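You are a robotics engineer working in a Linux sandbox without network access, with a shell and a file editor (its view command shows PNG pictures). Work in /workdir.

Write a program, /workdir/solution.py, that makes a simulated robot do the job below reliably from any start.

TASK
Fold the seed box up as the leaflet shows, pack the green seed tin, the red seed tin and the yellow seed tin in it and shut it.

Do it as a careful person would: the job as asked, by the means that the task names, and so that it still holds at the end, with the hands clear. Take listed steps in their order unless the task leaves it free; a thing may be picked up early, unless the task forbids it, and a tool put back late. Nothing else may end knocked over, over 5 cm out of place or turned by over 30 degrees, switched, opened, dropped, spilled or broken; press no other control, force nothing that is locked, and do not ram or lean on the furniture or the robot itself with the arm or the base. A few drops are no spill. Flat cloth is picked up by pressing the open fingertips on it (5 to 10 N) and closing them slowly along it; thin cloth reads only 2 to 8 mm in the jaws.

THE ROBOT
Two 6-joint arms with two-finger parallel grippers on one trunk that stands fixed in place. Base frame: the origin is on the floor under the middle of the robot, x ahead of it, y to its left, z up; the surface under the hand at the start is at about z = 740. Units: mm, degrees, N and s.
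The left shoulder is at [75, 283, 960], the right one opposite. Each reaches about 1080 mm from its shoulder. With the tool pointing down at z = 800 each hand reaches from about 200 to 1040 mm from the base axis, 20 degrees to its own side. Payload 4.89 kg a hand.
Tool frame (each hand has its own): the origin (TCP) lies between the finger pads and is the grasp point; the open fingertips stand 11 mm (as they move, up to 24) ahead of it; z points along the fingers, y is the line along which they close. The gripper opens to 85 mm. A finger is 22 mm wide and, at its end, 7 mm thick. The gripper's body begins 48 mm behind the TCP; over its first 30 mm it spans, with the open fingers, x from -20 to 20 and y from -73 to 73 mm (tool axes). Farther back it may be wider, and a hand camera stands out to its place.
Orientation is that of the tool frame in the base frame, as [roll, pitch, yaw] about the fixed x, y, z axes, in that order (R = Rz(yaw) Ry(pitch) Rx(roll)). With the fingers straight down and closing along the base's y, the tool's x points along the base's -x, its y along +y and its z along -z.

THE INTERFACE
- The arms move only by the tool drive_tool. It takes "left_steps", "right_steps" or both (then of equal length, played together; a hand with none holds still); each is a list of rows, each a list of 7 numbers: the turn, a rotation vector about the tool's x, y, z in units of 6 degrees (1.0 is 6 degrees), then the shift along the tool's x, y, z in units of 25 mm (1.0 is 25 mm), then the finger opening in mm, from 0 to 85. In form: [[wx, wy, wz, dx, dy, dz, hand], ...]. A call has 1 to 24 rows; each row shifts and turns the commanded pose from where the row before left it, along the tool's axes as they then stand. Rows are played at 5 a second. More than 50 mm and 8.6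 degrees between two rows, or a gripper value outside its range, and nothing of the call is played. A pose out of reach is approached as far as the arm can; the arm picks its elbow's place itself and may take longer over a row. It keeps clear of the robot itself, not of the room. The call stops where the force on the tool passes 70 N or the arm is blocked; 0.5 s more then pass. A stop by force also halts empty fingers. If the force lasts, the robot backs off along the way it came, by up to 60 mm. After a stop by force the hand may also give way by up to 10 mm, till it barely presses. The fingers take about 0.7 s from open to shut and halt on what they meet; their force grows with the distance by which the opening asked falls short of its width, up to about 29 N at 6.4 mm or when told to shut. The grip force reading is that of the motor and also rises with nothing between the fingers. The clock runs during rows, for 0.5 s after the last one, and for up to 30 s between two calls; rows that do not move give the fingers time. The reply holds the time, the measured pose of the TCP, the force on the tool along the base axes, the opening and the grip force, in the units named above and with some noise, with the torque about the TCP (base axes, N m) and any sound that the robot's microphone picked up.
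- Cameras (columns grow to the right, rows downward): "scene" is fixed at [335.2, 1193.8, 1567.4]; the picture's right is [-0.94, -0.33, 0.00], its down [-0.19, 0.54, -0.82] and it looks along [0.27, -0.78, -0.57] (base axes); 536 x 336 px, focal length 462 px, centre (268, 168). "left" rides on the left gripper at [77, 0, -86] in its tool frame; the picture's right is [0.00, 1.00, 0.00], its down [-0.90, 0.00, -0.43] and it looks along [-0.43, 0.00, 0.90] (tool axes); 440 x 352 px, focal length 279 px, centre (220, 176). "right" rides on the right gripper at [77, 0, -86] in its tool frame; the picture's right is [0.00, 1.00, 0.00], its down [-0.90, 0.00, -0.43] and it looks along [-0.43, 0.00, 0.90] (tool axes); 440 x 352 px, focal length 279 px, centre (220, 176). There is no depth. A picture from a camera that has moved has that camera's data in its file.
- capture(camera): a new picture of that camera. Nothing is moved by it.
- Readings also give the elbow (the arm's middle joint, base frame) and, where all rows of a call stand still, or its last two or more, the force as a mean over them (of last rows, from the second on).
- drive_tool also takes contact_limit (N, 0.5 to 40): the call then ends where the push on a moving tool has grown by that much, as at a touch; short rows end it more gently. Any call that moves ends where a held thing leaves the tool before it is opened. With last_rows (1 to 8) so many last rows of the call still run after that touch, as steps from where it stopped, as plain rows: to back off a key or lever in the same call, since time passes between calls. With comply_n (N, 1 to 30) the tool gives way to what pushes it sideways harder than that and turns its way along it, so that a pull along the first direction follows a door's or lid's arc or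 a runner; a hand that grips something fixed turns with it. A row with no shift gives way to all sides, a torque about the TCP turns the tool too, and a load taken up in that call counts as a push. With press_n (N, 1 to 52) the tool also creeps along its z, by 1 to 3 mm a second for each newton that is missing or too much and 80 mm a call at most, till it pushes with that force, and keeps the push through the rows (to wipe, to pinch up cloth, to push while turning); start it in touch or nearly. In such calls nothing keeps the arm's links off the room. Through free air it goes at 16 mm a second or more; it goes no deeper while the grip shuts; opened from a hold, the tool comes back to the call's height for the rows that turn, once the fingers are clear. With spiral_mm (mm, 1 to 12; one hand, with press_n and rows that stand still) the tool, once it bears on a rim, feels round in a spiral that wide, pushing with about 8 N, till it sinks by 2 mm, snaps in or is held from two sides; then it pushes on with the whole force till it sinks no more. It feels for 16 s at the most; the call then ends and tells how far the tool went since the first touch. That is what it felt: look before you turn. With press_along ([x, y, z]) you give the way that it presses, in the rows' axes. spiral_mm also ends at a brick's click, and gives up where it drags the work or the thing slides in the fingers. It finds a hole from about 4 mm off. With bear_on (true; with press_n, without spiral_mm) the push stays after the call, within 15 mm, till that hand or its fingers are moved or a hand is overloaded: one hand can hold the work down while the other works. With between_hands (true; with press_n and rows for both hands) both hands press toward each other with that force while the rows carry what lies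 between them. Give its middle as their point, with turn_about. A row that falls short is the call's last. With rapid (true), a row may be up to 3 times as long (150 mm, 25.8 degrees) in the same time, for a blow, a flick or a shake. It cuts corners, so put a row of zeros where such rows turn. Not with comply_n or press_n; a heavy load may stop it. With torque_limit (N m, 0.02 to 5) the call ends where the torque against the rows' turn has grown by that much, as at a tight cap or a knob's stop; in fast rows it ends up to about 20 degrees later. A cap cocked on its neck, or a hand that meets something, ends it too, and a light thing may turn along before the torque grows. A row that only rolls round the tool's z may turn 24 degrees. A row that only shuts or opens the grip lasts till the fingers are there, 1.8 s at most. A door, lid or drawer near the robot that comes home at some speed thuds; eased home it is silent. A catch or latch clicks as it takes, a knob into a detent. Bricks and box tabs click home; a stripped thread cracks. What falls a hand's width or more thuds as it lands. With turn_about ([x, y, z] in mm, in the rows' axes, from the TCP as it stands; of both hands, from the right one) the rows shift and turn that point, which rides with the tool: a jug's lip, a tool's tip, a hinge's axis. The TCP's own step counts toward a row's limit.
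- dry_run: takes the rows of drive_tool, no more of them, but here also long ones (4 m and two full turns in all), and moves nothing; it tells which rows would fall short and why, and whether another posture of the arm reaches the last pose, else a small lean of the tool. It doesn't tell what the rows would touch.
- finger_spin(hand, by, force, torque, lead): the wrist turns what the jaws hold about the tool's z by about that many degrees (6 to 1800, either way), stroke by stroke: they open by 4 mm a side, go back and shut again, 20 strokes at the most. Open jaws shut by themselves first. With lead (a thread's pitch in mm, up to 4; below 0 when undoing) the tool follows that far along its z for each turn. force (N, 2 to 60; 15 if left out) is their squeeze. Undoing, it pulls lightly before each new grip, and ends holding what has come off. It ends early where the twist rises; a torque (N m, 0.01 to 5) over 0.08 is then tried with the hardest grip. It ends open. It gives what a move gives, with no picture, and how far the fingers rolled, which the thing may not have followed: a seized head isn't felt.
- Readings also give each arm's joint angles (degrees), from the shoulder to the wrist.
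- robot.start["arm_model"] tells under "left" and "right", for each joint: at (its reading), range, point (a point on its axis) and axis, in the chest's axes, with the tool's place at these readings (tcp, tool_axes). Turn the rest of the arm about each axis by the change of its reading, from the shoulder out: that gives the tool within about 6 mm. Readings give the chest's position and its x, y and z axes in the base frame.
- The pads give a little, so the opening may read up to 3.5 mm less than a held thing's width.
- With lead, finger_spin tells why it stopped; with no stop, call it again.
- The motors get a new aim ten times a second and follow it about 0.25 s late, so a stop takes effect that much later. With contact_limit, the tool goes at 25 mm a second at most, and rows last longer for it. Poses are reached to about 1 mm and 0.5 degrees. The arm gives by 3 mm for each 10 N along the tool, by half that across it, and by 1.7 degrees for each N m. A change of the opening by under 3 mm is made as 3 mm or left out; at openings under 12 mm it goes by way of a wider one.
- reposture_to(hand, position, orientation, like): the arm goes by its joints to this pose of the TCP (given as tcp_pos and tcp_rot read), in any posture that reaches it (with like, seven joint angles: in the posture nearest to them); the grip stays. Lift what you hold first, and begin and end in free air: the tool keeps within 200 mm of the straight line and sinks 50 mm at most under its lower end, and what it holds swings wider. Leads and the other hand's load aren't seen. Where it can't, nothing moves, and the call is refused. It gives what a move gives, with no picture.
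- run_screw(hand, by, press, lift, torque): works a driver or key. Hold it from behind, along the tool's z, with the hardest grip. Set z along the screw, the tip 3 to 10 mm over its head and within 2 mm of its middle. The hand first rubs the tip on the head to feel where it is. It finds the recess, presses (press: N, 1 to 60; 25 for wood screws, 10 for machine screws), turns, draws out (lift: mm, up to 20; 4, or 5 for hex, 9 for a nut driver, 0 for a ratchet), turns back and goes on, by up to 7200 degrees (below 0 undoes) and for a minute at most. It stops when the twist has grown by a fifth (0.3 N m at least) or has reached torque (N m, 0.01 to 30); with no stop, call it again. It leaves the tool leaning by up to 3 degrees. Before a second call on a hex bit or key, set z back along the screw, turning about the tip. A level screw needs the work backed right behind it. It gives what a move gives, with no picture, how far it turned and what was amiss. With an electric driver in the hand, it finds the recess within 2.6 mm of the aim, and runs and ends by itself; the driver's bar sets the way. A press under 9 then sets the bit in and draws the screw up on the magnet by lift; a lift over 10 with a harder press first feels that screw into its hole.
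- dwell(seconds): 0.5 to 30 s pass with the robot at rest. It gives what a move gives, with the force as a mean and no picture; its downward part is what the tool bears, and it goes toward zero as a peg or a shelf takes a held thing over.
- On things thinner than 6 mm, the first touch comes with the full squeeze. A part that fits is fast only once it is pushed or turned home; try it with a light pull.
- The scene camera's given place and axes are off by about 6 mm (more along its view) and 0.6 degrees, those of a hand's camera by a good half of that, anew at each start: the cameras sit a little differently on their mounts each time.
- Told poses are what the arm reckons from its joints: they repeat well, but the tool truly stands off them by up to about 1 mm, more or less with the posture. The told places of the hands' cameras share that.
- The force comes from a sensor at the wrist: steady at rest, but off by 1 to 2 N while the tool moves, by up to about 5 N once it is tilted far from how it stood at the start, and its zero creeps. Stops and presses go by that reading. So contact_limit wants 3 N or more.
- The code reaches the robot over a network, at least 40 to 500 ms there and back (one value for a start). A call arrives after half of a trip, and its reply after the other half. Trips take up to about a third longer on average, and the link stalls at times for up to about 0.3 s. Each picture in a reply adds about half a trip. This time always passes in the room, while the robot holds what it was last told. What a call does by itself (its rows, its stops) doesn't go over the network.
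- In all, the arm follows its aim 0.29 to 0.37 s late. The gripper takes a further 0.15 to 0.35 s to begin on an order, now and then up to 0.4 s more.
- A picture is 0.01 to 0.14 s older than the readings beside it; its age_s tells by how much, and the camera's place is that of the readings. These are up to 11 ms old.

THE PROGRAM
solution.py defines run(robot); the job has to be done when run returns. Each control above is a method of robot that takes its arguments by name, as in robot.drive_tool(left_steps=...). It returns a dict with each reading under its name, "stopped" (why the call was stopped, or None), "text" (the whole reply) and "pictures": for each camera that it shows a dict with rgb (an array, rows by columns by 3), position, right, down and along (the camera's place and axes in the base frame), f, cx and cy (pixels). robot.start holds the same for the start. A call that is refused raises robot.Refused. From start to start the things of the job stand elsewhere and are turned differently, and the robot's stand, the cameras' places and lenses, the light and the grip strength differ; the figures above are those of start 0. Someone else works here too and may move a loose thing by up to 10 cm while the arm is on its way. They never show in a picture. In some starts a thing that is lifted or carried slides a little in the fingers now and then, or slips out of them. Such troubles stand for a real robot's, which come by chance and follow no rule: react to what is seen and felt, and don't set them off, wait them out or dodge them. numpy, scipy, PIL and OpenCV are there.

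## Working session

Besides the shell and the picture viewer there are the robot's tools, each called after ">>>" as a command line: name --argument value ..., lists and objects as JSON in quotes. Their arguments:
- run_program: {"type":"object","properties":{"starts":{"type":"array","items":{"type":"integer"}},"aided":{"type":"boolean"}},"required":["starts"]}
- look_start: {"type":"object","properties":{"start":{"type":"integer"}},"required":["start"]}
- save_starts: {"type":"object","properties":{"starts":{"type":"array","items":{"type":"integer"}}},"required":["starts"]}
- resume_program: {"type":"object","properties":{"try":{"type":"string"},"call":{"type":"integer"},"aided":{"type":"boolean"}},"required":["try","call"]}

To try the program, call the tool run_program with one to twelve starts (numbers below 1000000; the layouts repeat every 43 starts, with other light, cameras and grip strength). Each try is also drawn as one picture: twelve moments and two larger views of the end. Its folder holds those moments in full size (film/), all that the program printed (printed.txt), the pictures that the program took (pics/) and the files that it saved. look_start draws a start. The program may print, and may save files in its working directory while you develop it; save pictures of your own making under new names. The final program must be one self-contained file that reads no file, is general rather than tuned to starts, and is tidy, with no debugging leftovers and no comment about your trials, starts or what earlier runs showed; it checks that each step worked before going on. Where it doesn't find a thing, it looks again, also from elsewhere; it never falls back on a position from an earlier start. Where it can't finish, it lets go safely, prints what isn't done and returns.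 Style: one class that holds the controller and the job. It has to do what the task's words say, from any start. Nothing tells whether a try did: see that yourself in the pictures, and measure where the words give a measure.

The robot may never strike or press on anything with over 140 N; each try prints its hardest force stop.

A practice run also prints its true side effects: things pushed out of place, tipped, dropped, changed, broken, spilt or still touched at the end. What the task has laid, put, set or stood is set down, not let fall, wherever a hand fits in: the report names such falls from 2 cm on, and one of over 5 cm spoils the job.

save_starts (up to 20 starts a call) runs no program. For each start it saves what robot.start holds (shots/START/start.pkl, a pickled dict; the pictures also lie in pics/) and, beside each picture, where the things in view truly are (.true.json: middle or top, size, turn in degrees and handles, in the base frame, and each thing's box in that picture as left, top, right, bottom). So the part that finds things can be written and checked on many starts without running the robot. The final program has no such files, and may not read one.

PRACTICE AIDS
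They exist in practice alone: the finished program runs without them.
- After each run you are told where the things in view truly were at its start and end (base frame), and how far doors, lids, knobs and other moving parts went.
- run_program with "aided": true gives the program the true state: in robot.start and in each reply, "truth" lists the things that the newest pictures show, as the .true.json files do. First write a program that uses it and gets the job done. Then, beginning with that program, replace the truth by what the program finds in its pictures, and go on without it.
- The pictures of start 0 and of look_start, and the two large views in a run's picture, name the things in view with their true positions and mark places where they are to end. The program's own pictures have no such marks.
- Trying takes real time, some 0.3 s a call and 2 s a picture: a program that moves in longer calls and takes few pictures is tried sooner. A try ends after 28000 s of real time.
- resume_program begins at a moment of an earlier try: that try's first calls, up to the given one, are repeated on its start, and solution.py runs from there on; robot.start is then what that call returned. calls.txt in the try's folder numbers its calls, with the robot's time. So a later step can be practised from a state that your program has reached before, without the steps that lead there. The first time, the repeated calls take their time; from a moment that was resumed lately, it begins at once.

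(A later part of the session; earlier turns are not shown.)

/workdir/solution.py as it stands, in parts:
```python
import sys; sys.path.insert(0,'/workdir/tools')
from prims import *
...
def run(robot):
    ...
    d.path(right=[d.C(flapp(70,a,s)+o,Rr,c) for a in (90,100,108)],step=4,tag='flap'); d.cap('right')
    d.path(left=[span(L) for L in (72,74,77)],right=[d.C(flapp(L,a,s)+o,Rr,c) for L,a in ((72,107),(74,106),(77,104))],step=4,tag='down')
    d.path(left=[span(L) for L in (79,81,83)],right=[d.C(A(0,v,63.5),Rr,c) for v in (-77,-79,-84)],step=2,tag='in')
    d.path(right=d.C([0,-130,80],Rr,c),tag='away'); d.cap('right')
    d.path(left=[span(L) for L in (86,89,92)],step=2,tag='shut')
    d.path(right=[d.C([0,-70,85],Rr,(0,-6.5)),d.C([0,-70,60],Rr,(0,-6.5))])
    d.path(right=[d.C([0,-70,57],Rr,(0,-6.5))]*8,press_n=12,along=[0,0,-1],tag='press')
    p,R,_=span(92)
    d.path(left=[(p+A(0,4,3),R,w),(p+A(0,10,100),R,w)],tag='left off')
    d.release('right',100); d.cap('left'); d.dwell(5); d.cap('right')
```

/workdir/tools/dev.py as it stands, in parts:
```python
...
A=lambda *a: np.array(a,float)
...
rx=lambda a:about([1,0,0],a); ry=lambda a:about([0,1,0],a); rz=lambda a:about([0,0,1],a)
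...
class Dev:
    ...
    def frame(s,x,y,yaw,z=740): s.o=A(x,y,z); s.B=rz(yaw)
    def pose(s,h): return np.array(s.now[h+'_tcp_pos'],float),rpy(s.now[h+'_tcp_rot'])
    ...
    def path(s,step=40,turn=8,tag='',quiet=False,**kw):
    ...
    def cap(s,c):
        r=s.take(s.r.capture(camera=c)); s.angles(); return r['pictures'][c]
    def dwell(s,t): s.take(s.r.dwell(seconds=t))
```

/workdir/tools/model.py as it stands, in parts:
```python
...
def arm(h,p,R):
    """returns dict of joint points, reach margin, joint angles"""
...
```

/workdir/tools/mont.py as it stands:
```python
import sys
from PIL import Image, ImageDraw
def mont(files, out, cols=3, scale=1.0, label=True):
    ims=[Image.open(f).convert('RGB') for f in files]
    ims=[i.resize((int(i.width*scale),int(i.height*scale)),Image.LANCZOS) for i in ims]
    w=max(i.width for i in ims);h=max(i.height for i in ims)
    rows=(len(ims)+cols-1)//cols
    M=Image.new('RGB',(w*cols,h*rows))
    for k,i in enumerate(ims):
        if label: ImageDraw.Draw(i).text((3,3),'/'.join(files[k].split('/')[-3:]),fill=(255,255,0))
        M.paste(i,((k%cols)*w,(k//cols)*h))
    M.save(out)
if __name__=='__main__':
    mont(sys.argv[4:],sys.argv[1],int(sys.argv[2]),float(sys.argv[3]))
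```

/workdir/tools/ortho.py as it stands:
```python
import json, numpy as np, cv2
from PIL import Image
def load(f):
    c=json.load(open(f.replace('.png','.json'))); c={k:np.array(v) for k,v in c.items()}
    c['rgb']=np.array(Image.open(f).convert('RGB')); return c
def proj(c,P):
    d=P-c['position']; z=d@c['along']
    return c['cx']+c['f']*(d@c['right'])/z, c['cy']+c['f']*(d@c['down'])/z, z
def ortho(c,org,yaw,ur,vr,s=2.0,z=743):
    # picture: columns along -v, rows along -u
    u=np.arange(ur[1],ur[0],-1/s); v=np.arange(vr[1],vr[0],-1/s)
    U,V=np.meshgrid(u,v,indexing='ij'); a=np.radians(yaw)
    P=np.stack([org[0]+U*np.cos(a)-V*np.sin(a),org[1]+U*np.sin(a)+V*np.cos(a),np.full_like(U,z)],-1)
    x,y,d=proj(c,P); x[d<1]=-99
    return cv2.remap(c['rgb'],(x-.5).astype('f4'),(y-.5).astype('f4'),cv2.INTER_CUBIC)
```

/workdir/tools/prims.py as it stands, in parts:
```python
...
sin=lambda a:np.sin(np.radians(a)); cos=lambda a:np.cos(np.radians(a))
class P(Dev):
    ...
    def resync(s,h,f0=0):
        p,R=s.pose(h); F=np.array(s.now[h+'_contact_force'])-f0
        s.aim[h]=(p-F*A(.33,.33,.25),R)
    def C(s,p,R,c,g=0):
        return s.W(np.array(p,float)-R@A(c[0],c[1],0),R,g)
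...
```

View /workdir/tmp/m.png

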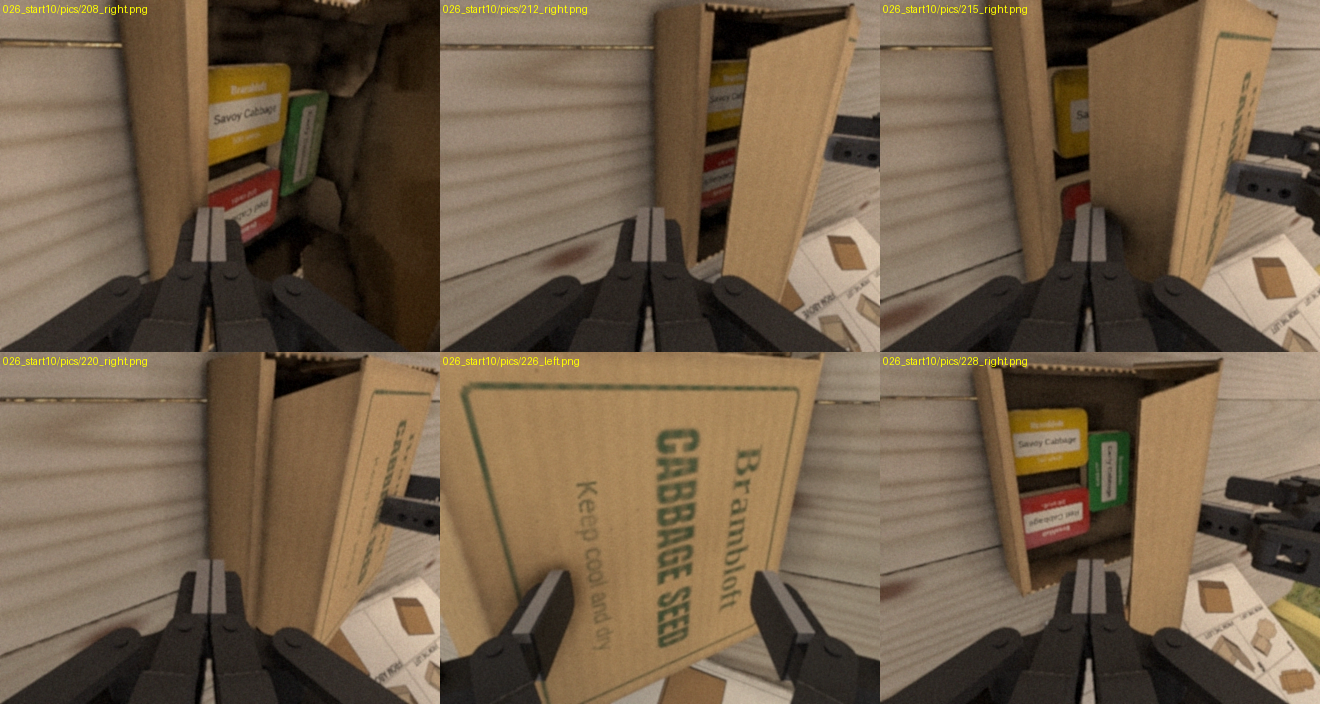

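```bash
cd /workdir; grep -n "34[678]\.\|33[02]\." runs/026_start10/calls.txt; cat > exp/e17.py <<'E'
import sys; sys.path.insert(0,'/workdir/tools')
from prims import *
H=A(0,91.4,1.5); dd=lambda a:A(0,cos(a),sin(a))
def lidp(th,L,r): return H+51*dd(th)+r*dd(th+L)+1.5*dd(th+L-90)
def flapp(L,LF,s): return H+51*dd(90)+173.2*dd(90+L)+s*dd(90+L+LF)+1.5*dd(L+LF)
def run(robot):
    d=P(robot); W=d.W; d.frame(714.3,14.4,0)
    d.watch=('LF','L','BW'); r=72; w=79; c=(0,6.5); Rr=rx(33)@D
    def span(L,gap=0):
        f=lidp(90,L,r); l=-np.degrees(np.arccos(min(.97,(92.9+gap-f[1])/w)))
        return d.C(f,rx(l)@D,(0,-w/2),w)
    d.aim['left']=span(70,1)[:2]
    d.path(left=span(73),tag='73')
    s=25; o=A(0,4,0)
    d.path(right=[d.C(flapp(70,30,s),Rr,c)]+[d.C(flapp(70,a,s),Rr,c) for a in (45,60,75)],step=8,tag='flap')
    d.path(right=[d.C(flapp(70,a,s)+o,Rr,c) for a in (90,100,108)],step=4,tag='flap'); d.cap('right')
    d.path(left=[span(L+3) for L in (72,75,78)],right=[d.C(flapp(L,a,s)+o,Rr,c) for L,a in ((72,107),(75,106),(78,104))],step=4,tag='down')
    d.path(left=[span(L) for L in (83,85,87)],right=[d.C(A(0,v,63.5),Rr,c) for v in (-76,-77,-78)],step=2,tag='in')
    d.path(right=[d.C([0,-84,64],Rr,c),d.C([0,-110,75],Rr,c)],tag='away'); d.cap('right')
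    d.path(left=[span(L) for L in (89,92,94)],step=2,tag='shut')
    d.path(right=[d.C([0,-100,100],Rr,(0,-6.5)),d.C([0,-65,90],Rr,(0,-6.5)),d.C([0,-65,64],Rr,(0,-6.5))])
    d.path(right=[d.C([0,-65,60],Rr,(0,-6.5))]*8,press_n=12,along=[0,0,-1],bear_on=True,tag='press')
    p,R,_=span(92)
    d.path(left=[(p+A(0,3,1),R,85)]*3+[(p+A(0,10,100),R,85)],tag='left off')
    p,R=d.pose('right'); d.resync('right')
    d.path(right=[(p+Z*z,R,0) for z in (0,2,5,8,40,100)],tag='right off'); d.cap('left'); d.dwell(5); d.cap('right'); d.dwell(20); d.cap('right')
E
cp exp/e17.py solution.py
```

```text
155:155 330.1 s drive_tool
156:156 332.1 s drive_tool
163:163 346.6 s drive_tool
164:164 347.9 s drive_tool
165:165 348.0 s capture
```

>>> resume_program --try "runs/026_start10" --call 165 --aided true

```text
start 10: the program ran to its end; ended at 399 s after 18 calls; force stops 0; side effects: none; picture: runs/027_start10/film.png
truly, at the start (base frame, mm): seed box middle [707.0, 12.0, 741.0], turned 0.0 degrees; seed tin middle [604.0, -266.0, 749.0], turned 28.0 degrees; seed box inside top [707.0, 13.0, 743.0], turned 0.0 degrees; seed tin middle [945.0, -106.0, 749.0], turned -3.0 degrees; seed tin middle [936.0, -251.0, 749.0], turned 124.0 degrees; seed box left back ear middle [586.0, 129.0, 741.0], turned to 0.0 degrees (shut 90.0, open 0.0); seed box left lid wing middle [596.0, 245.0, 741.0], turned to 0.0 degrees (shut 90.0, open 0.0); seed box inner wall middle [706.0, -163.0, 741.0], turned to -0.0 degrees (shut 90.0, open 0.0); seed box wall top middle [707.0, -134.0, 741.0], turned to -0.0 degrees (shut 90.0, open 0.0); seed box left front ear middle [585.0, -105.0, 741.0], turned to -0.0 degrees (shut 90.0, open 0.0); seed box front wall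 middle [707.0, -106.0, 741.0], turned to -0.0 degrees (shut 90.0, open 0.0); seed box left side middle [585.0, 12.0, 741.0], turned to 0.0 degrees (shut 90.0, open 0.0); seed box back wall middle [708.0, 129.0, 741.0], turned to -0.0 degrees (shut 90.0, open 0.0); seed box lid middle [708.0, 241.0, 741.0], turned to 0.0 degrees (shut 90.0, open 0.0); seed box lid flap middle [709.0, 349.0, 741.0], turned to 0.0 degrees (shut 90.0, open 0.0); seed box right front ear middle [829.0, -106.0, 741.0], turned to -0.0 degrees (shut 90.0, open 0.0)
truly, at the end (base frame, mm): seed box middle [715.0, 12.0, 741.0], turned 0.0 degrees; seed box wall top middle [715.0, -76.0, 793.0], turned to 84.4 degrees (shut 90.0, open 0.0); seed box lid middle [715.0, 19.0, 789.0], turned to 94.5 degrees (shut 90.0, open 0.0); seed box back wall middle [715.0, 105.0, 767.0], turned to 87.7 degrees (shut 90.0, open 0.0); seed box inner wall middle [715.0, -73.0, 768.0], turned to 94.8 degrees (shut 90.0, open 0.0); seed box front wall middle [715.0, -80.0, 767.0], turned to 89.5 degrees (shut 90.0, open 0.0); seed box lid flap middle [715.0, -68.0, 765.0], turned to 85.3 degrees (shut 90.0, open 0.0); seed box left back ear middle [646.0, 100.0, 767.0], turned to 89.7 degrees (shut 90.0, open 0.0); seed box left front ear middle [647.0, -76.0, 767.0], turned to 89.6 degrees (shut 90.0, open 0.0); seed box left lid wing middle [623.0, 16.0, 769.0], turned to 89.4 degrees (shut 90.0, open 0.0); seed box right side middle [811.0, 12.0, 767.0], turned to 90.9 degrees (shut 90.0, open 0.0); seed box left side middle [618.0, 12.0, 767.0], turned to 89.6 degrees (shut 90.0, open 0.0); leaflet middle [1022.0, 178.0, 873.0], turned -97.0 degrees
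truly, parts that move: seed box left back ear turns from 90 (shut) to 0 (open) degrees: 0 at the start, 0 to 101.5 on the way, 89.7 at the end; seed box left lid wing turns from 90 (shut) to 0 (open) degrees: 0 at the start, 0 to 89.5 on the way, 89.4 at the end; seed box inner wall turns from 90 (shut) to 0 (open) degrees: -0 at the start, -0 to 95 on the way, 94.8 at the end; seed box wall top turns from 90 (shut) to 0 (open) degrees: -0 at the start, -0 to 84.4 on the way, 84.4 at the end; seed box left front ear turns from 90 (shut) to 0 (open) degrees: -0 at the start, -0 to 89.6 on the way, 89.6 at the end; seed box front wall turns from 90 (shut) to 0 (open) degrees: -0 at the start, -0 to 89.5 on the way, 89.5 at the end; seed box left side turns from 90 (shut) to 0 (open) degrees: 0 at the start, 0 to 89.6 on the way, 89.6 at the end; seed box back wall turns from 90 (shut) to 0 (open) degrees: -0 at the start, -0 to 90.8 on the way, 87.7 at the end
 349.1 73 |l tip[-1.2 58.9 58.4] err[-1.3  0.9  1.7] F[0.  1.6 1.9] w79.4 |r F[-1.   1.  -0.7] [714.0, 13.0, 741.0] 0.0 t0 BW=90.7 L=69.1 LF=47.6
 351.9 flap |l F[ 1.   2.4 -0.1] |r tip[ -0.1 -92.7  88.9] err[-0.1 -0.2  0.4] F[-2.4 -2.5 -0.1] w0.0 [714.0, 15.0, 741.0] 0.0 t0 BW=88.9 L=72.0 LF=63.3
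 353.9 flap |l F[0.7 6.6 0.5] |r tip[ -0.2 -77.9  82.4] err[-0.1 -2.6 -0.8] F[-2.4 -7.1  1.1] w0.0 [714.0, 15.0, 741.0] 0.0 t0 BW=86.0 L=74.6 LF=97.5
       ([714.0, 15.0, 741.0], 0.0, 0) BW=86 FW=90 IW=95 LBE=92 LFE=90 LLW=90 L=75 LF=98 RBE=94 RLW=103 WT=84
 355.9 down |l tip[-0.8 60.4 56.9] err[0. 0. 0.] F[0.8 3.9 0.4] w80.0 |r tip[ -0.  -80.6  74.5] err[0. 0. 0.] F[-1.9 -3.4  0. ] w0.0 [715.0, 15.0, 741.0] 0.0 t0 BW=86.0 L=77.3 LF=93.1
   >> ['stopped in row 4 (left hand): the held thing left the tool; the commanded pose is now the ']
 359.7 in |l tip[ 1.  57.8 49.9] err[1.  1.3 5.8] F[-2.5  7.4 10.6] w81.9 |r tip[ -0.2 -83.8  58.6] err[-0.2 -0.2 -1.3] F[-1.6 -5.7 -3.1] w0.0 [715.0, 15.0, 741.0] 0.0 t0 BW=86.7 L=82.9 LF=91.7
 361.2 away |l F[0.4 2.5 0.6] |r tip[  -0.2 -113.6   70.9] err[0. 0. 0.] F[-2.1 -0.1 -0.7] w0.0 [715.0, 12.0, 741.0] 0.0 t0 BW=87.0 L=86.0 LF=91.1
   >> ['stopped in row 2 (left hand): the held thing left the tool; the commanded pose is now the ']
       ([715.0, 12.0, 741.0], 0.0, 0) BW=87 FW=90 IW=95 LBE=89 LFE=90 LLW=90 L=86 LF=91 RBE=90 RLW=102 WT=84
 363.4 shut |l tip[ 1.3 55.5 38.4] err[ 1.3 -0.6  3.8] F[0.8 1.  2.9] w79.4 |r F[-2.  -0.1 -1. ] [715.0, 12.0, 741.0] 0.0 t0 BW=87.5 L=91.4 LF=88.1
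 364.9  |l F[0.2 0.8 2. ] |r tip[  0.1 -59.2  67.2] err[ 0.1  0.4 -0.3] F[-1.3  0.5 -0.4] w0.0 [715.0, 12.0, 741.0] 0.0 t0 BW=87.5 L=92.0 LF=87.6
 367.3 press |l F[0.8 1.7 0.4] |r tip[  0.  -59.4  48.1] err[0. 0. 0.] F[-5.3 -0.2 12.7] w0.0 [715.0, 12.0, 741.0] 0.0 t0 BW=87.7 L=94.5 LF=85.2
 370.1 left off |l tip[  0.7  66.7 141.2] err[ 0.7 -0.2  1.9] F[0.8 0.  0.4] w85.1 |r F[-5.1  0.1 12.4] [715.0, 12.0, 741.0] 0.0 t0 BW=87.7 L=94.5 LF=85.2
 372.3 right off |l F[0.8 0.1 0.2] |r tip[ -1.7 -59.4 145.6] err[-1.8  0.  -2.5] F[-2.3 -0.5 -0.3] w0.0 [715.0, 12.0, 741.0] 0.0 t0 BW=87.7 L=94.5 LF=85.3
       ([715.0, 12.0, 741.0], 0.0, 0) BW=88 FW=90 IW=95 LBE=90 LFE=90 LLW=89 L=94 LF=85 RBE=90 RLW=102 WT=84
       ([715.0, 12.0, 741.0], 0.0, 0) BW=88 FW=90 IW=95 LBE=90 LFE=90 LLW=89 L=94 LF=85 RBE=90 RLW=102 WT=84
       ([715.0, 12.0, 741.0], 0.0, 0) BW=88 FW=90 IW=95 LBE=90 LFE=90 LLW=89 L=94 LF=85 RBE=90 RLW=102 WT=84
```

```bash
cd /workdir
python3 - <<'E'
import sys; sys.path.insert(0,'tools')
from mont import mont
mont([f'shots/{i}/pics/000_scene.png' for i in range(20)],'tmp/m.png',4,0.72,False)
mont([f'shots/{i}/pics/000_{c}.png' for i in range(20) for c in ('left','right')],'tmp/m2.png',8,0.44,False)
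E
python3 -c "
import pickle; d=pickle.load(open('/workdir/shots/3/start.pkl','rb')); print(d.keys()); print(d['text'][:1500]); print(d['arm_model']['left']); print({k:v for k,v in d['pictures']['left'].items() if k!='rgb'})"
```

```text
dict_keys(['stopped', 'text', 'clock', 'left_tcp_pos', 'left_tcp_rot', 'left_contact_force', 'left_moment', 'left_grip_width', 'left_grip_force', 'left_joint angles', 'left_elbow', 'right_tcp_pos', 'right_tcp_rot', 'right_contact_force', 'right_moment', 'right_grip_width', 'right_grip_force', 'right_joint angles', 'right_elbow', 'chest position', 'chest axes', 'pictures', 'arm_model'])
clock: 0.0
left_tcp_pos: [551.7, 227.4, 1076.7]
left_tcp_rot: [-180.0, 0.1, 180.0]
left_contact_force: [0.0, 0.0, 0.0]
left_moment: [0.0, 0.0, 0.0]
left_grip_width: 85.2
left_grip_force: 0.1
left_joint angles: [6.7, 3.2, 0.0, 96.4, 99.7, 90.0, 6.7]
left_elbow: [83.0, 410.0, 1383.9]
right_tcp_pos: [665.9, -268.8, 1051.5]
right_tcp_rot: [-180.0, 0.0, -180.0]
right_contact_force: [0.0, 0.0, 0.0]
right_moment: [0.0, 0.0, 0.0]
right_grip_width: 85.2
right_grip_force: 0.1
right_joint angles: [1.7, 17.1, 0.0, 83.6, 100.7, 90.0, 1.6]
right_elbow: [184.9, -408.9, 1366.0]
chest position: [-0.1, 0.0, 960.2]
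chest axes: [[1.0, -0.0002, 0.0], [0.0002, 1.0, 0.0], [0.0, 0.0, 1.0]]
{'at': [6.68, 3.23, 0.0, 96.44, 99.73, 89.98, 6.7], 'range': [[-170.0, 170.0], [-95.0, 112.0], [0.0, 0.0], [2.0, 164.0], [-66.0, 273.0], [-170.0, 170.0], [-175.0, 175.0]], 'point': [[60.0, 420.0, 0.0], [44.0, 282.9, 0.0], [44.0, 282.9, 0.0], [83.0, 410.3, 424.3], [466.8, 365.3, 358.5], [452.0, 239.2, 358.5], [551.5, 227.5, 258.6]], 'axis': [[0.0, 0.0, -1.0], [0.1163, 0.9932, 0.0], [0.0, 0.0, 0.0], [0.1163, 0.9932, 0.0], [-0.1163, -0.9932, 0.0], [0.9932, -0.1163, 0.0012], [-0.0012, 0.0005, 1.0]], 'slides': [False, False, False, False, False, False, False], 'tcp': [551.6, 227.4, 116.6], 'tool_axes': [[-1.0, -0.0003, -0.0012], [-0.0003, 1.0, -0.0005], [0.0012, -0.0005, -1.0]]}
{'position': array([ 475.3,  227.8, 1161.8]), 'right': array([ 7.e-04,  1.e+00, -6.e-04]), 'down': array([ 9.022e-01, -4.000e-04,  4.314e-01]), 'along': array([ 4.314e-01, -8.000e-04, -9.022e-01]), 'f': 279.4, 'cx': 220.0, 'cy': 176.0, 'age_s': 0.025}
```

View /workdir/tmp/m.png

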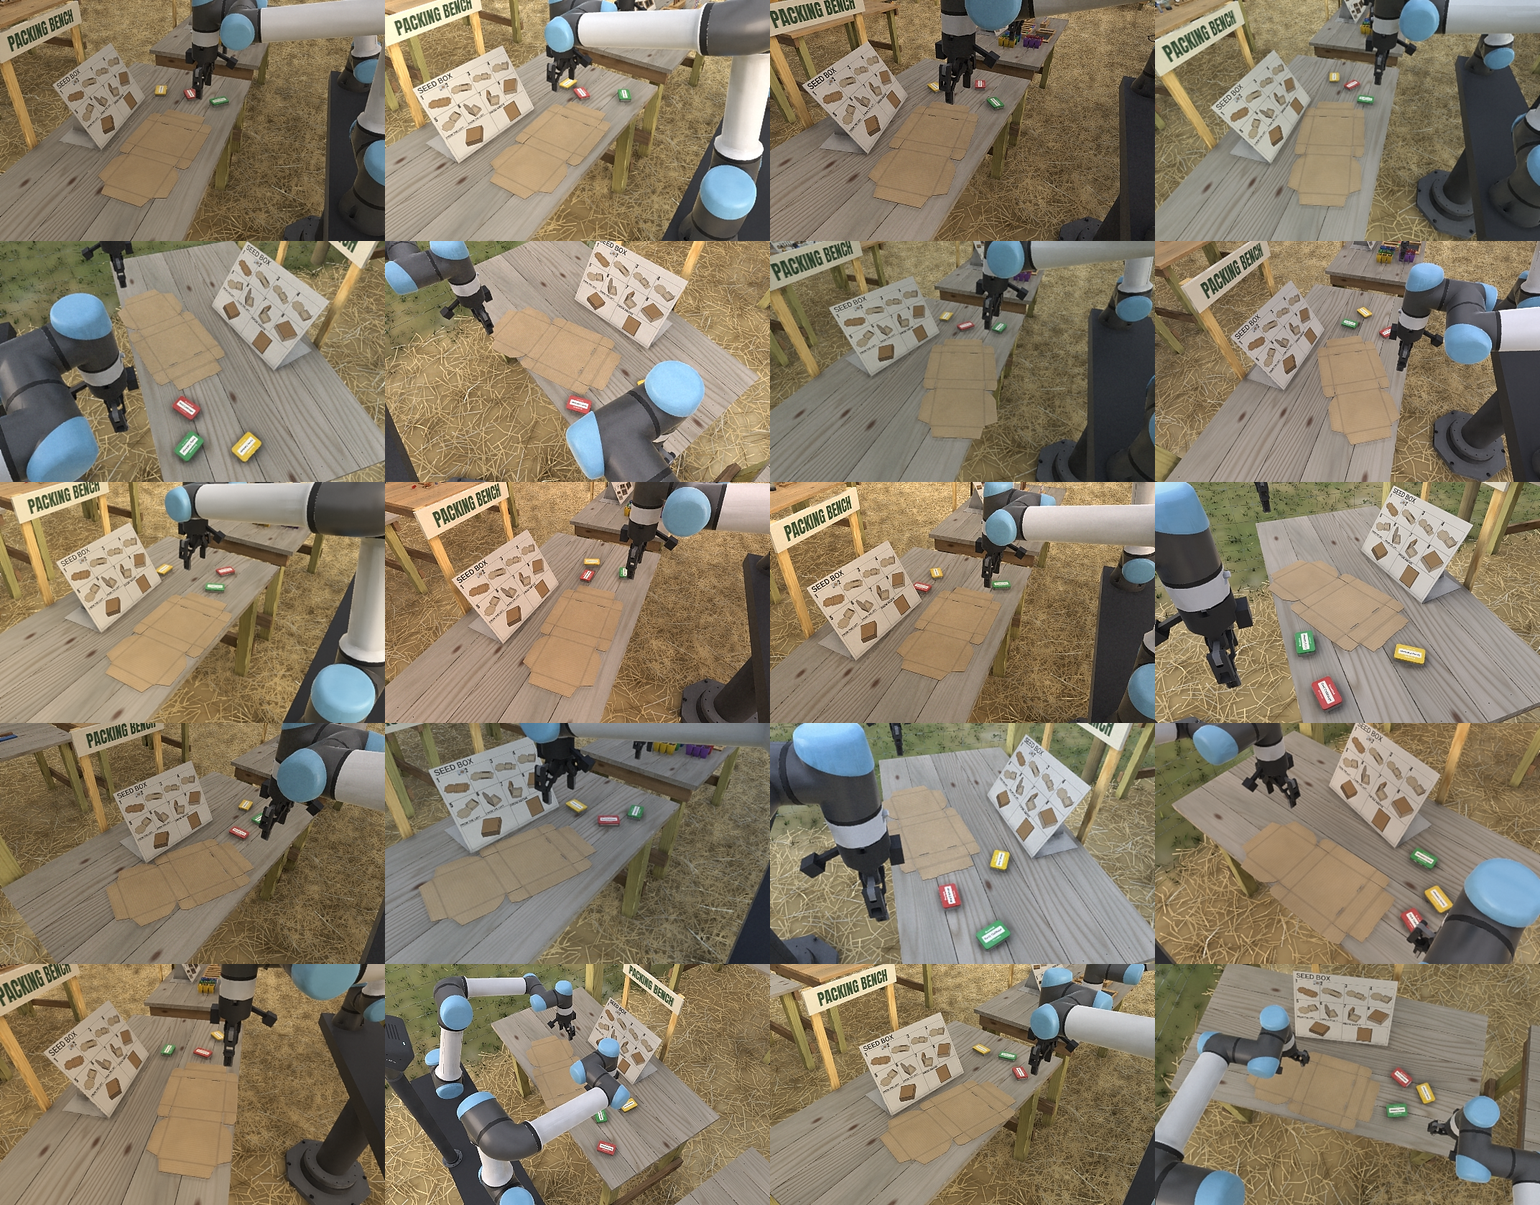

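View /workdir/tmp/m2.png

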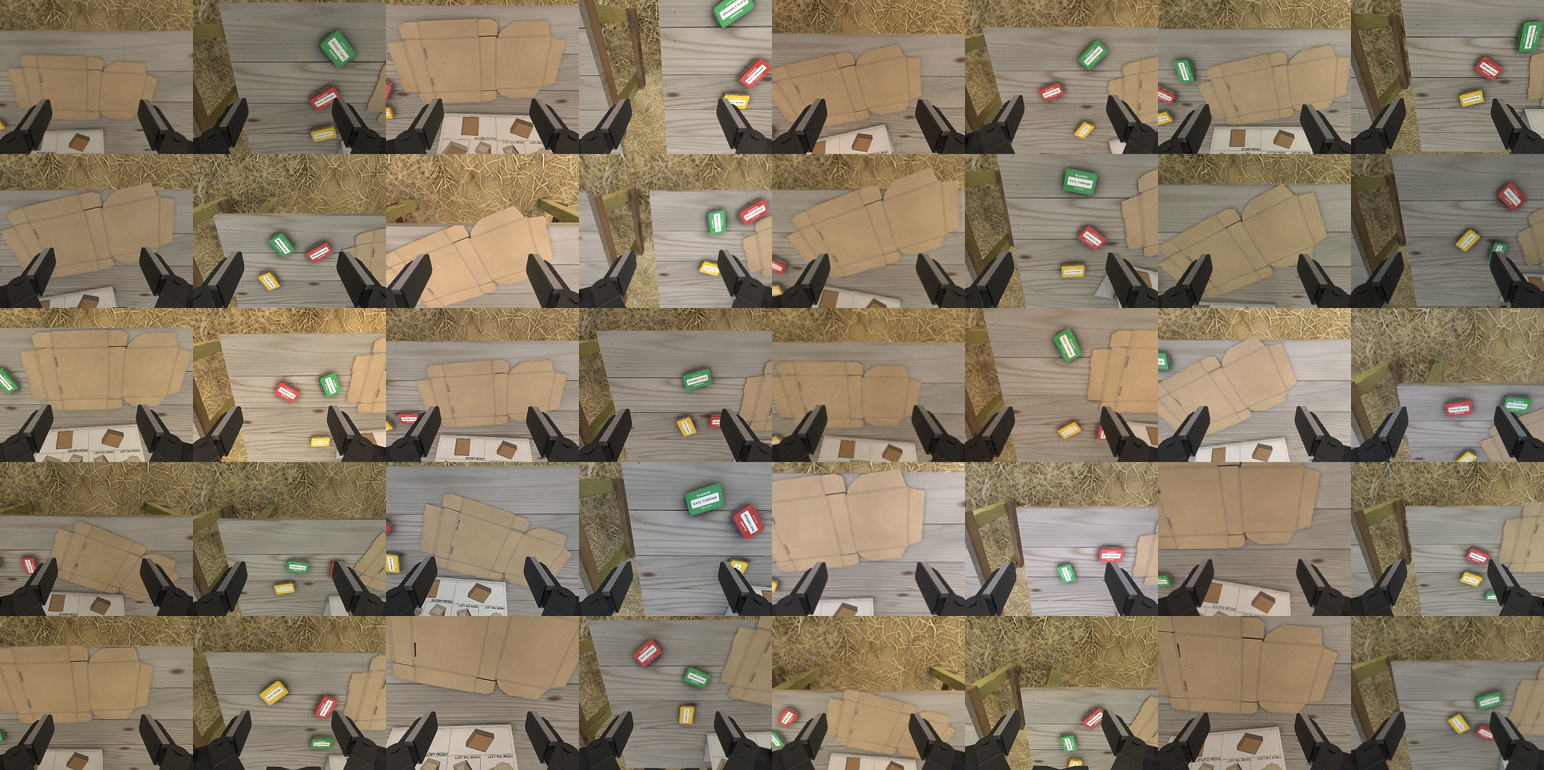

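```bash
cd /workdir; cat > tools/col.py <<'E'
import sys,json,pickle; sys.path.insert(0,'/workdir/tools')
from ortho import *
poses=json.load(open('tmp/poses.json'))
def feat(im):
    L=np.log(cv2.GaussianBlur(im.astype('f4'),(0,0),1)+4)
    return np.dstack([L[...,0]-L[...,2],L[...,1]-(L[...,0]+L[...,2])/2,L.mean(2)])
def samp(c,F,P):
    x,y,z=proj(c,P); ok=(x>2)&(x<437)&(y>2)&(y<230)
    return F[y[ok].astype(int),x[ok].astype(int)]
np.set_printoptions(precision=2,suppress=True,linewidth=220)
for i in range(20):
    d=pickle.load(open(f'shots/{i}/start.pkl','rb')); x,y,yaw=poses[str(i)]; a=np.radians(yaw)
    c=d['pictures']['left']; F=feat(c['rgb'])
    U,V=np.mgrid[-80:80:8,-150:300:8].reshape(2,-1); P=np.c_[x+U*np.cos(a)-V*np.sin(a),y+U*np.sin(a)+V*np.cos(a),0*U+743]
    C=samp(c,F,P)
    U,V=np.mgrid[-60:60:8,375:420:4].reshape(2,-1); U=np.r_[U,U]; V=np.r_[V,160-V]; P=np.c_[x+U*np.cos(a)-V*np.sin(a),y+U*np.sin(a)+V*np.cos(a),0*U+740]
    T=samp(c,F,P)
    out=f"{i:2d} card{np.median(C,0)} sd{C.std(0)[:2]} tab{np.median(T,0)} d{np.median(C,0)-np.median(T,0)}"
    c=d['pictures']['right']; F=feat(c['rgb']); T=np.median(F[60:200,200:300].reshape(-1,3),0)
    out+=f" R tab{T}"
    for t in json.load(open(f'shots/{i}/pics/000_right.true.json'))['things']:
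        if t['name']=='seed tin':
            a=np.radians(t['yaw']); U,V=np.meshgrid([-36,-18,0,18,36],[-22,22]); U=U.ravel(); V=V.ravel(); x,y,_=t['centre']
            S=samp(c,F,np.c_[x+U*np.cos(a)-V*np.sin(a),y+U*np.sin(a)+V*np.cos(a),0*U+759])
            if len(S)>6: out+=f" {np.median(S,0)-T}"
    print(out)
print(t)
E
python3 tools/col.py; grep -n "seat\|down" runs/017_start10/printed.txt | cut -c1-160 | head
```

```text
 0 card[0.47 0.06 4.81] sd[0.02 0.  ] tab[0.2  0.03 4.82] d[ 0.27  0.03 -0.01] R tab[0.15 0.03 4.75] [-0.27  0.51 -0.27]
 1 card[0.46 0.04 4.96] sd[0.01 0.  ] tab[0.2  0.01 4.96] d[0.26 0.03 0.  ] R tab[0.15 0.01 5.14] [-0.27  0.49 -0.32] [ 0.71 -0.39 -0.32]
 2 card[0.51 0.05 4.9 ] sd[0.02 0.01] tab[0.25 0.01 4.96] d[ 0.26  0.03 -0.06] R tab[0.18 0.02 4.91] [-0.23  0.48 -0.3 ] [ 0.67 -0.4  -0.25]
 3 card[0.4  0.06 4.95] sd[0.01 0.  ] tab[0.14 0.03 4.93] d[0.27 0.04 0.02] R tab[0.13 0.03 4.93] [-0.29  0.57 -0.36] [ 0.75 -0.41 -0.35]
 4 card[0.41 0.06 4.87] sd[0.04 0.01] tab[0.14 0.02 4.92] d[ 0.27  0.04 -0.05] R tab[0.48 0.1  4.76] [-0.63  0.42 -0.08]
 5 card[0.43 0.03 5.18] sd[0.01 0.  ] tab[ 0.18 -0.    5.23] d[ 0.24  0.03 -0.05] R tab[0.11 0.01 5.13] [-0.23  0.47 -0.27] [ 0.47 -0.25 -0.31]
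 6 card[0.47 0.06 4.97] sd[0.02 0.  ] tab[0.22 0.02 4.94] d[0.25 0.04 0.03] R tab[0.13 0.02 4.91] [-0.25  0.49 -0.28] [ 0.68 -0.39 -0.25]
 7 card[0.41 0.07 4.89] sd[0.01 0.01] tab[0.13 0.04 5.01] d[ 0.27  0.04 -0.12] R tab[0.08 0.03 4.76] [ 0.71 -0.41 -0.33] [0.89 0.32 0.02]
 8 card[0.46 0.07 4.98] sd[0.02 0.  ] tab[0.21 0.04 4.91] d[0.25 0.03 0.07] R tab[0.24 0.02 5.12] [-0.16  0.4  -0.26] [ 0.67 -0.39 -0.27]
 9 card[0.4  0.04 5.03] sd[0.02 0.  ] tab[0.14 0.01 5.02] d[0.26 0.03 0.  ] R tab[0.13 0.01 4.89] [-0.25  0.53 -0.27]
10 card[0.48 0.06 4.9 ] sd[0.03 0.01] tab[0.23 0.03 4.89] d[0.25 0.03 0.01] R tab[0.25 0.02 4.98] [-0.13  0.32 -0.39]
11 card[0.32 0.02 5.13] sd[0.02 0.  ] tab[ 0.08 -0.    5.25] d[ 0.24  0.03 -0.12] R tab[0.4  0.09 4.69]
12 card[0.45 0.07 4.81] sd[0.02 0.01] tab[0.19 0.03 4.84] d[ 0.26  0.03 -0.03] R tab[0.29 0.06 4.74]
13 card[0.31 0.04 4.99] sd[0.04 0.01] tab[ 0.04 -0.    4.99] d[ 0.28  0.04 -0.01] R tab[-0.01  0.    5.  ] [-0.26  0.51 -0.33] [ 0.75 -0.43 -0.38]
14 card[0.32 0.02 5.13] sd[0.01 0.  ] tab[ 0.08 -0.01  5.23] d[ 0.24  0.02 -0.1 ] R tab[ 0.03 -0.01  5.19] [ 0.62 -0.36 -0.31]
15 card[0.42 0.04 4.92] sd[0.01 0.  ] tab[0.16 0.   4.99] d[ 0.26  0.04 -0.06] R tab[0.08 0.03 5.  ] [ 0.5  -0.28 -0.23]
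16 card[0.49 0.07 4.87] sd[0.01 0.  ] tab[0.22 0.04 4.93] d[ 0.27  0.03 -0.06] R tab[0.18 0.04 4.89] [ 0.59 -0.33 -0.19] [0.92 0.34 0.03]
17 card[0.42 0.05 4.91] sd[0.01 0.  ] tab[0.16 0.02 4.93] d[ 0.26  0.03 -0.01] R tab[0.11 0.02 4.84] [-0.24  0.53 -0.28] [ 0.63 -0.37 -0.27]
18 card[0.46 0.06 5.  ] sd[0.02 0.  ] tab[0.2  0.03 5.  ] d[0.26 0.03 0.  ] R tab[0.56 0.13 4.7 ]
19 card[0.45 0.05 4.84] sd[0.01 0.01] tab[0.19 0.02 4.85] d[ 0.26  0.03 -0.  ] R tab[0.1  0.03 4.85] [-0.25  0.46 -0.25]
{'name': 'seed box left front ear', 'centre': [584.0, 66.0, 741.0], 'handles': [[593.0, 43.0, 741.0]], 'moves': 'turns', 'axis': [-1.0, 0.06, 0.0], 'pivot': [585.0, 95.0, 741.0], 'now': -0.0, 'shut_open': [90.0, 0.0], 'box': [422, 115, 440, 143]}
2: 148.6 seat |l F[ 0.7  1.7 28.5] |r tip[  0.6 -85.2  53. ] err[0. 0. 0.] F[-5.4 -0.4 18.8] w0.0 [713.0, 14.0, 741.0] 0.0 t0 FW=90.3 IW=95.2 LS=88.9 RS=88.9 WT
9: 163.2 down |l tip[-149.2  235.     1.5] err[-0.1 -0.3  0.8] F[0.7 1.  0.1] w0.0 |r F[-14.   -8.6  45.1] [713.0, 14.0, 741.0] 0.0 t0 BW=-0.1 LLW=0.4 L=0.2 LF=
17: 180.3 down |l tip[149.1 234.7   0.3] err[ 0.1 -0.6 -0.4] F[0.5 0.3 0.5] w0.0 |r F[ 2.5 -1.7 43.7] [716.0, 14.0, 742.0] 0.0 t0 BW=-0.2 LLW=92.1 L=0.2 LF=0.2 
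26: 207.0 down |l tip[ -0.4 374.2  -1.2] err[-0.4 -0.8 -0.2] F[0.2 2.3 0.2] w0.0 |r F[-6.6 -3.6 45.1] [716.0, 15.0, 742.0] 0.0 t0 BW=-0.2 LLW=92.0 L=0.2 LF=0.2 
```

```bash
cd /workdir; cat > tools/comp.py <<'E'
import sys; sys.path.insert(0,'/workdir/tools')
from model import *
np.set_printoptions(precision=2)
def comp(h,tip,R,k=(2000,2000,2000,500,500,500)):
    a=arm(h,tip-24.6*R[:,2],R); Z=A(0,0,1)
    C=np.zeros((3,3))
    for ax,q,kk in zip((Z,a['n'],a['n'],a['n'],a['d5'],R[:,2]),(a['S'],a['S'],a['E'],a['w1'],a['w2'],a['w2']),k):
        v=np.cross(ax,tip-q); C+=np.outer(v,v)/kk/1000
    return C
o=A(714,14,740)
for h,t,R,F,e in (('left',A(0,57,54),rx(-17)@D,A(-6.3,1.4,22),A(.2,.1,13.4)-A(-1,.4,.8)),
  ('right',A(2,-74,82),rx(33)@D,A(-6,-25.3,36.5),A(1.6,-9.4,18)),
  ('right',A(0,-78,82),rx(33)@D,A(0,-7.5,1.6),A(-.1,-2.6,-.8)),
  ('right',A(0,-84,55),rx(42)@D,A(-4.5,.4,14.3),A(.5,0,7)),
  ('right',A(0,185,3),rx(30)@D,A(-12,-8.6,45),A(0,0,0)),
  ('left',A(-92,55,10),rx(-20)@rz(-90)@D,A(5,0,-.7),A(1.2,0,-.3))):
    C=comp(h,o+t,R); print(C@F,e,'dir',C[:,2]/C[2,2],C[2,2])
E
python3 tools/comp.py
```

```text
[ 2.73 -1.9   7.  ] [ 1.2 -0.3 12.6] dir [ 0.54 -0.21  1.  ] 0.38301063984835454
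[ 7.84 -4.15 11.25] [ 1.6 -9.4 18. ] dir [0.46 0.22 1.  ] 0.398833402786953
[ 1.11 -2.22 -0.01] [-0.1 -2.6 -0.8] dir [0.47 0.22 1.  ] 0.394979950894328
[1.37 1.78 4.75] [0.5 0.  7. ] dir [0.47 0.21 1.  ] 0.3870139327208866
[ 5.95  6.65 21.78] [0. 0. 0.] dir [0.35 0.29 1.  ] 0.5688229148627606
[1.58 0.4  0.82] [ 1.2  0.  -0.3] dir [ 0.68 -0.3   1.  ] 0.30572954310389083
```

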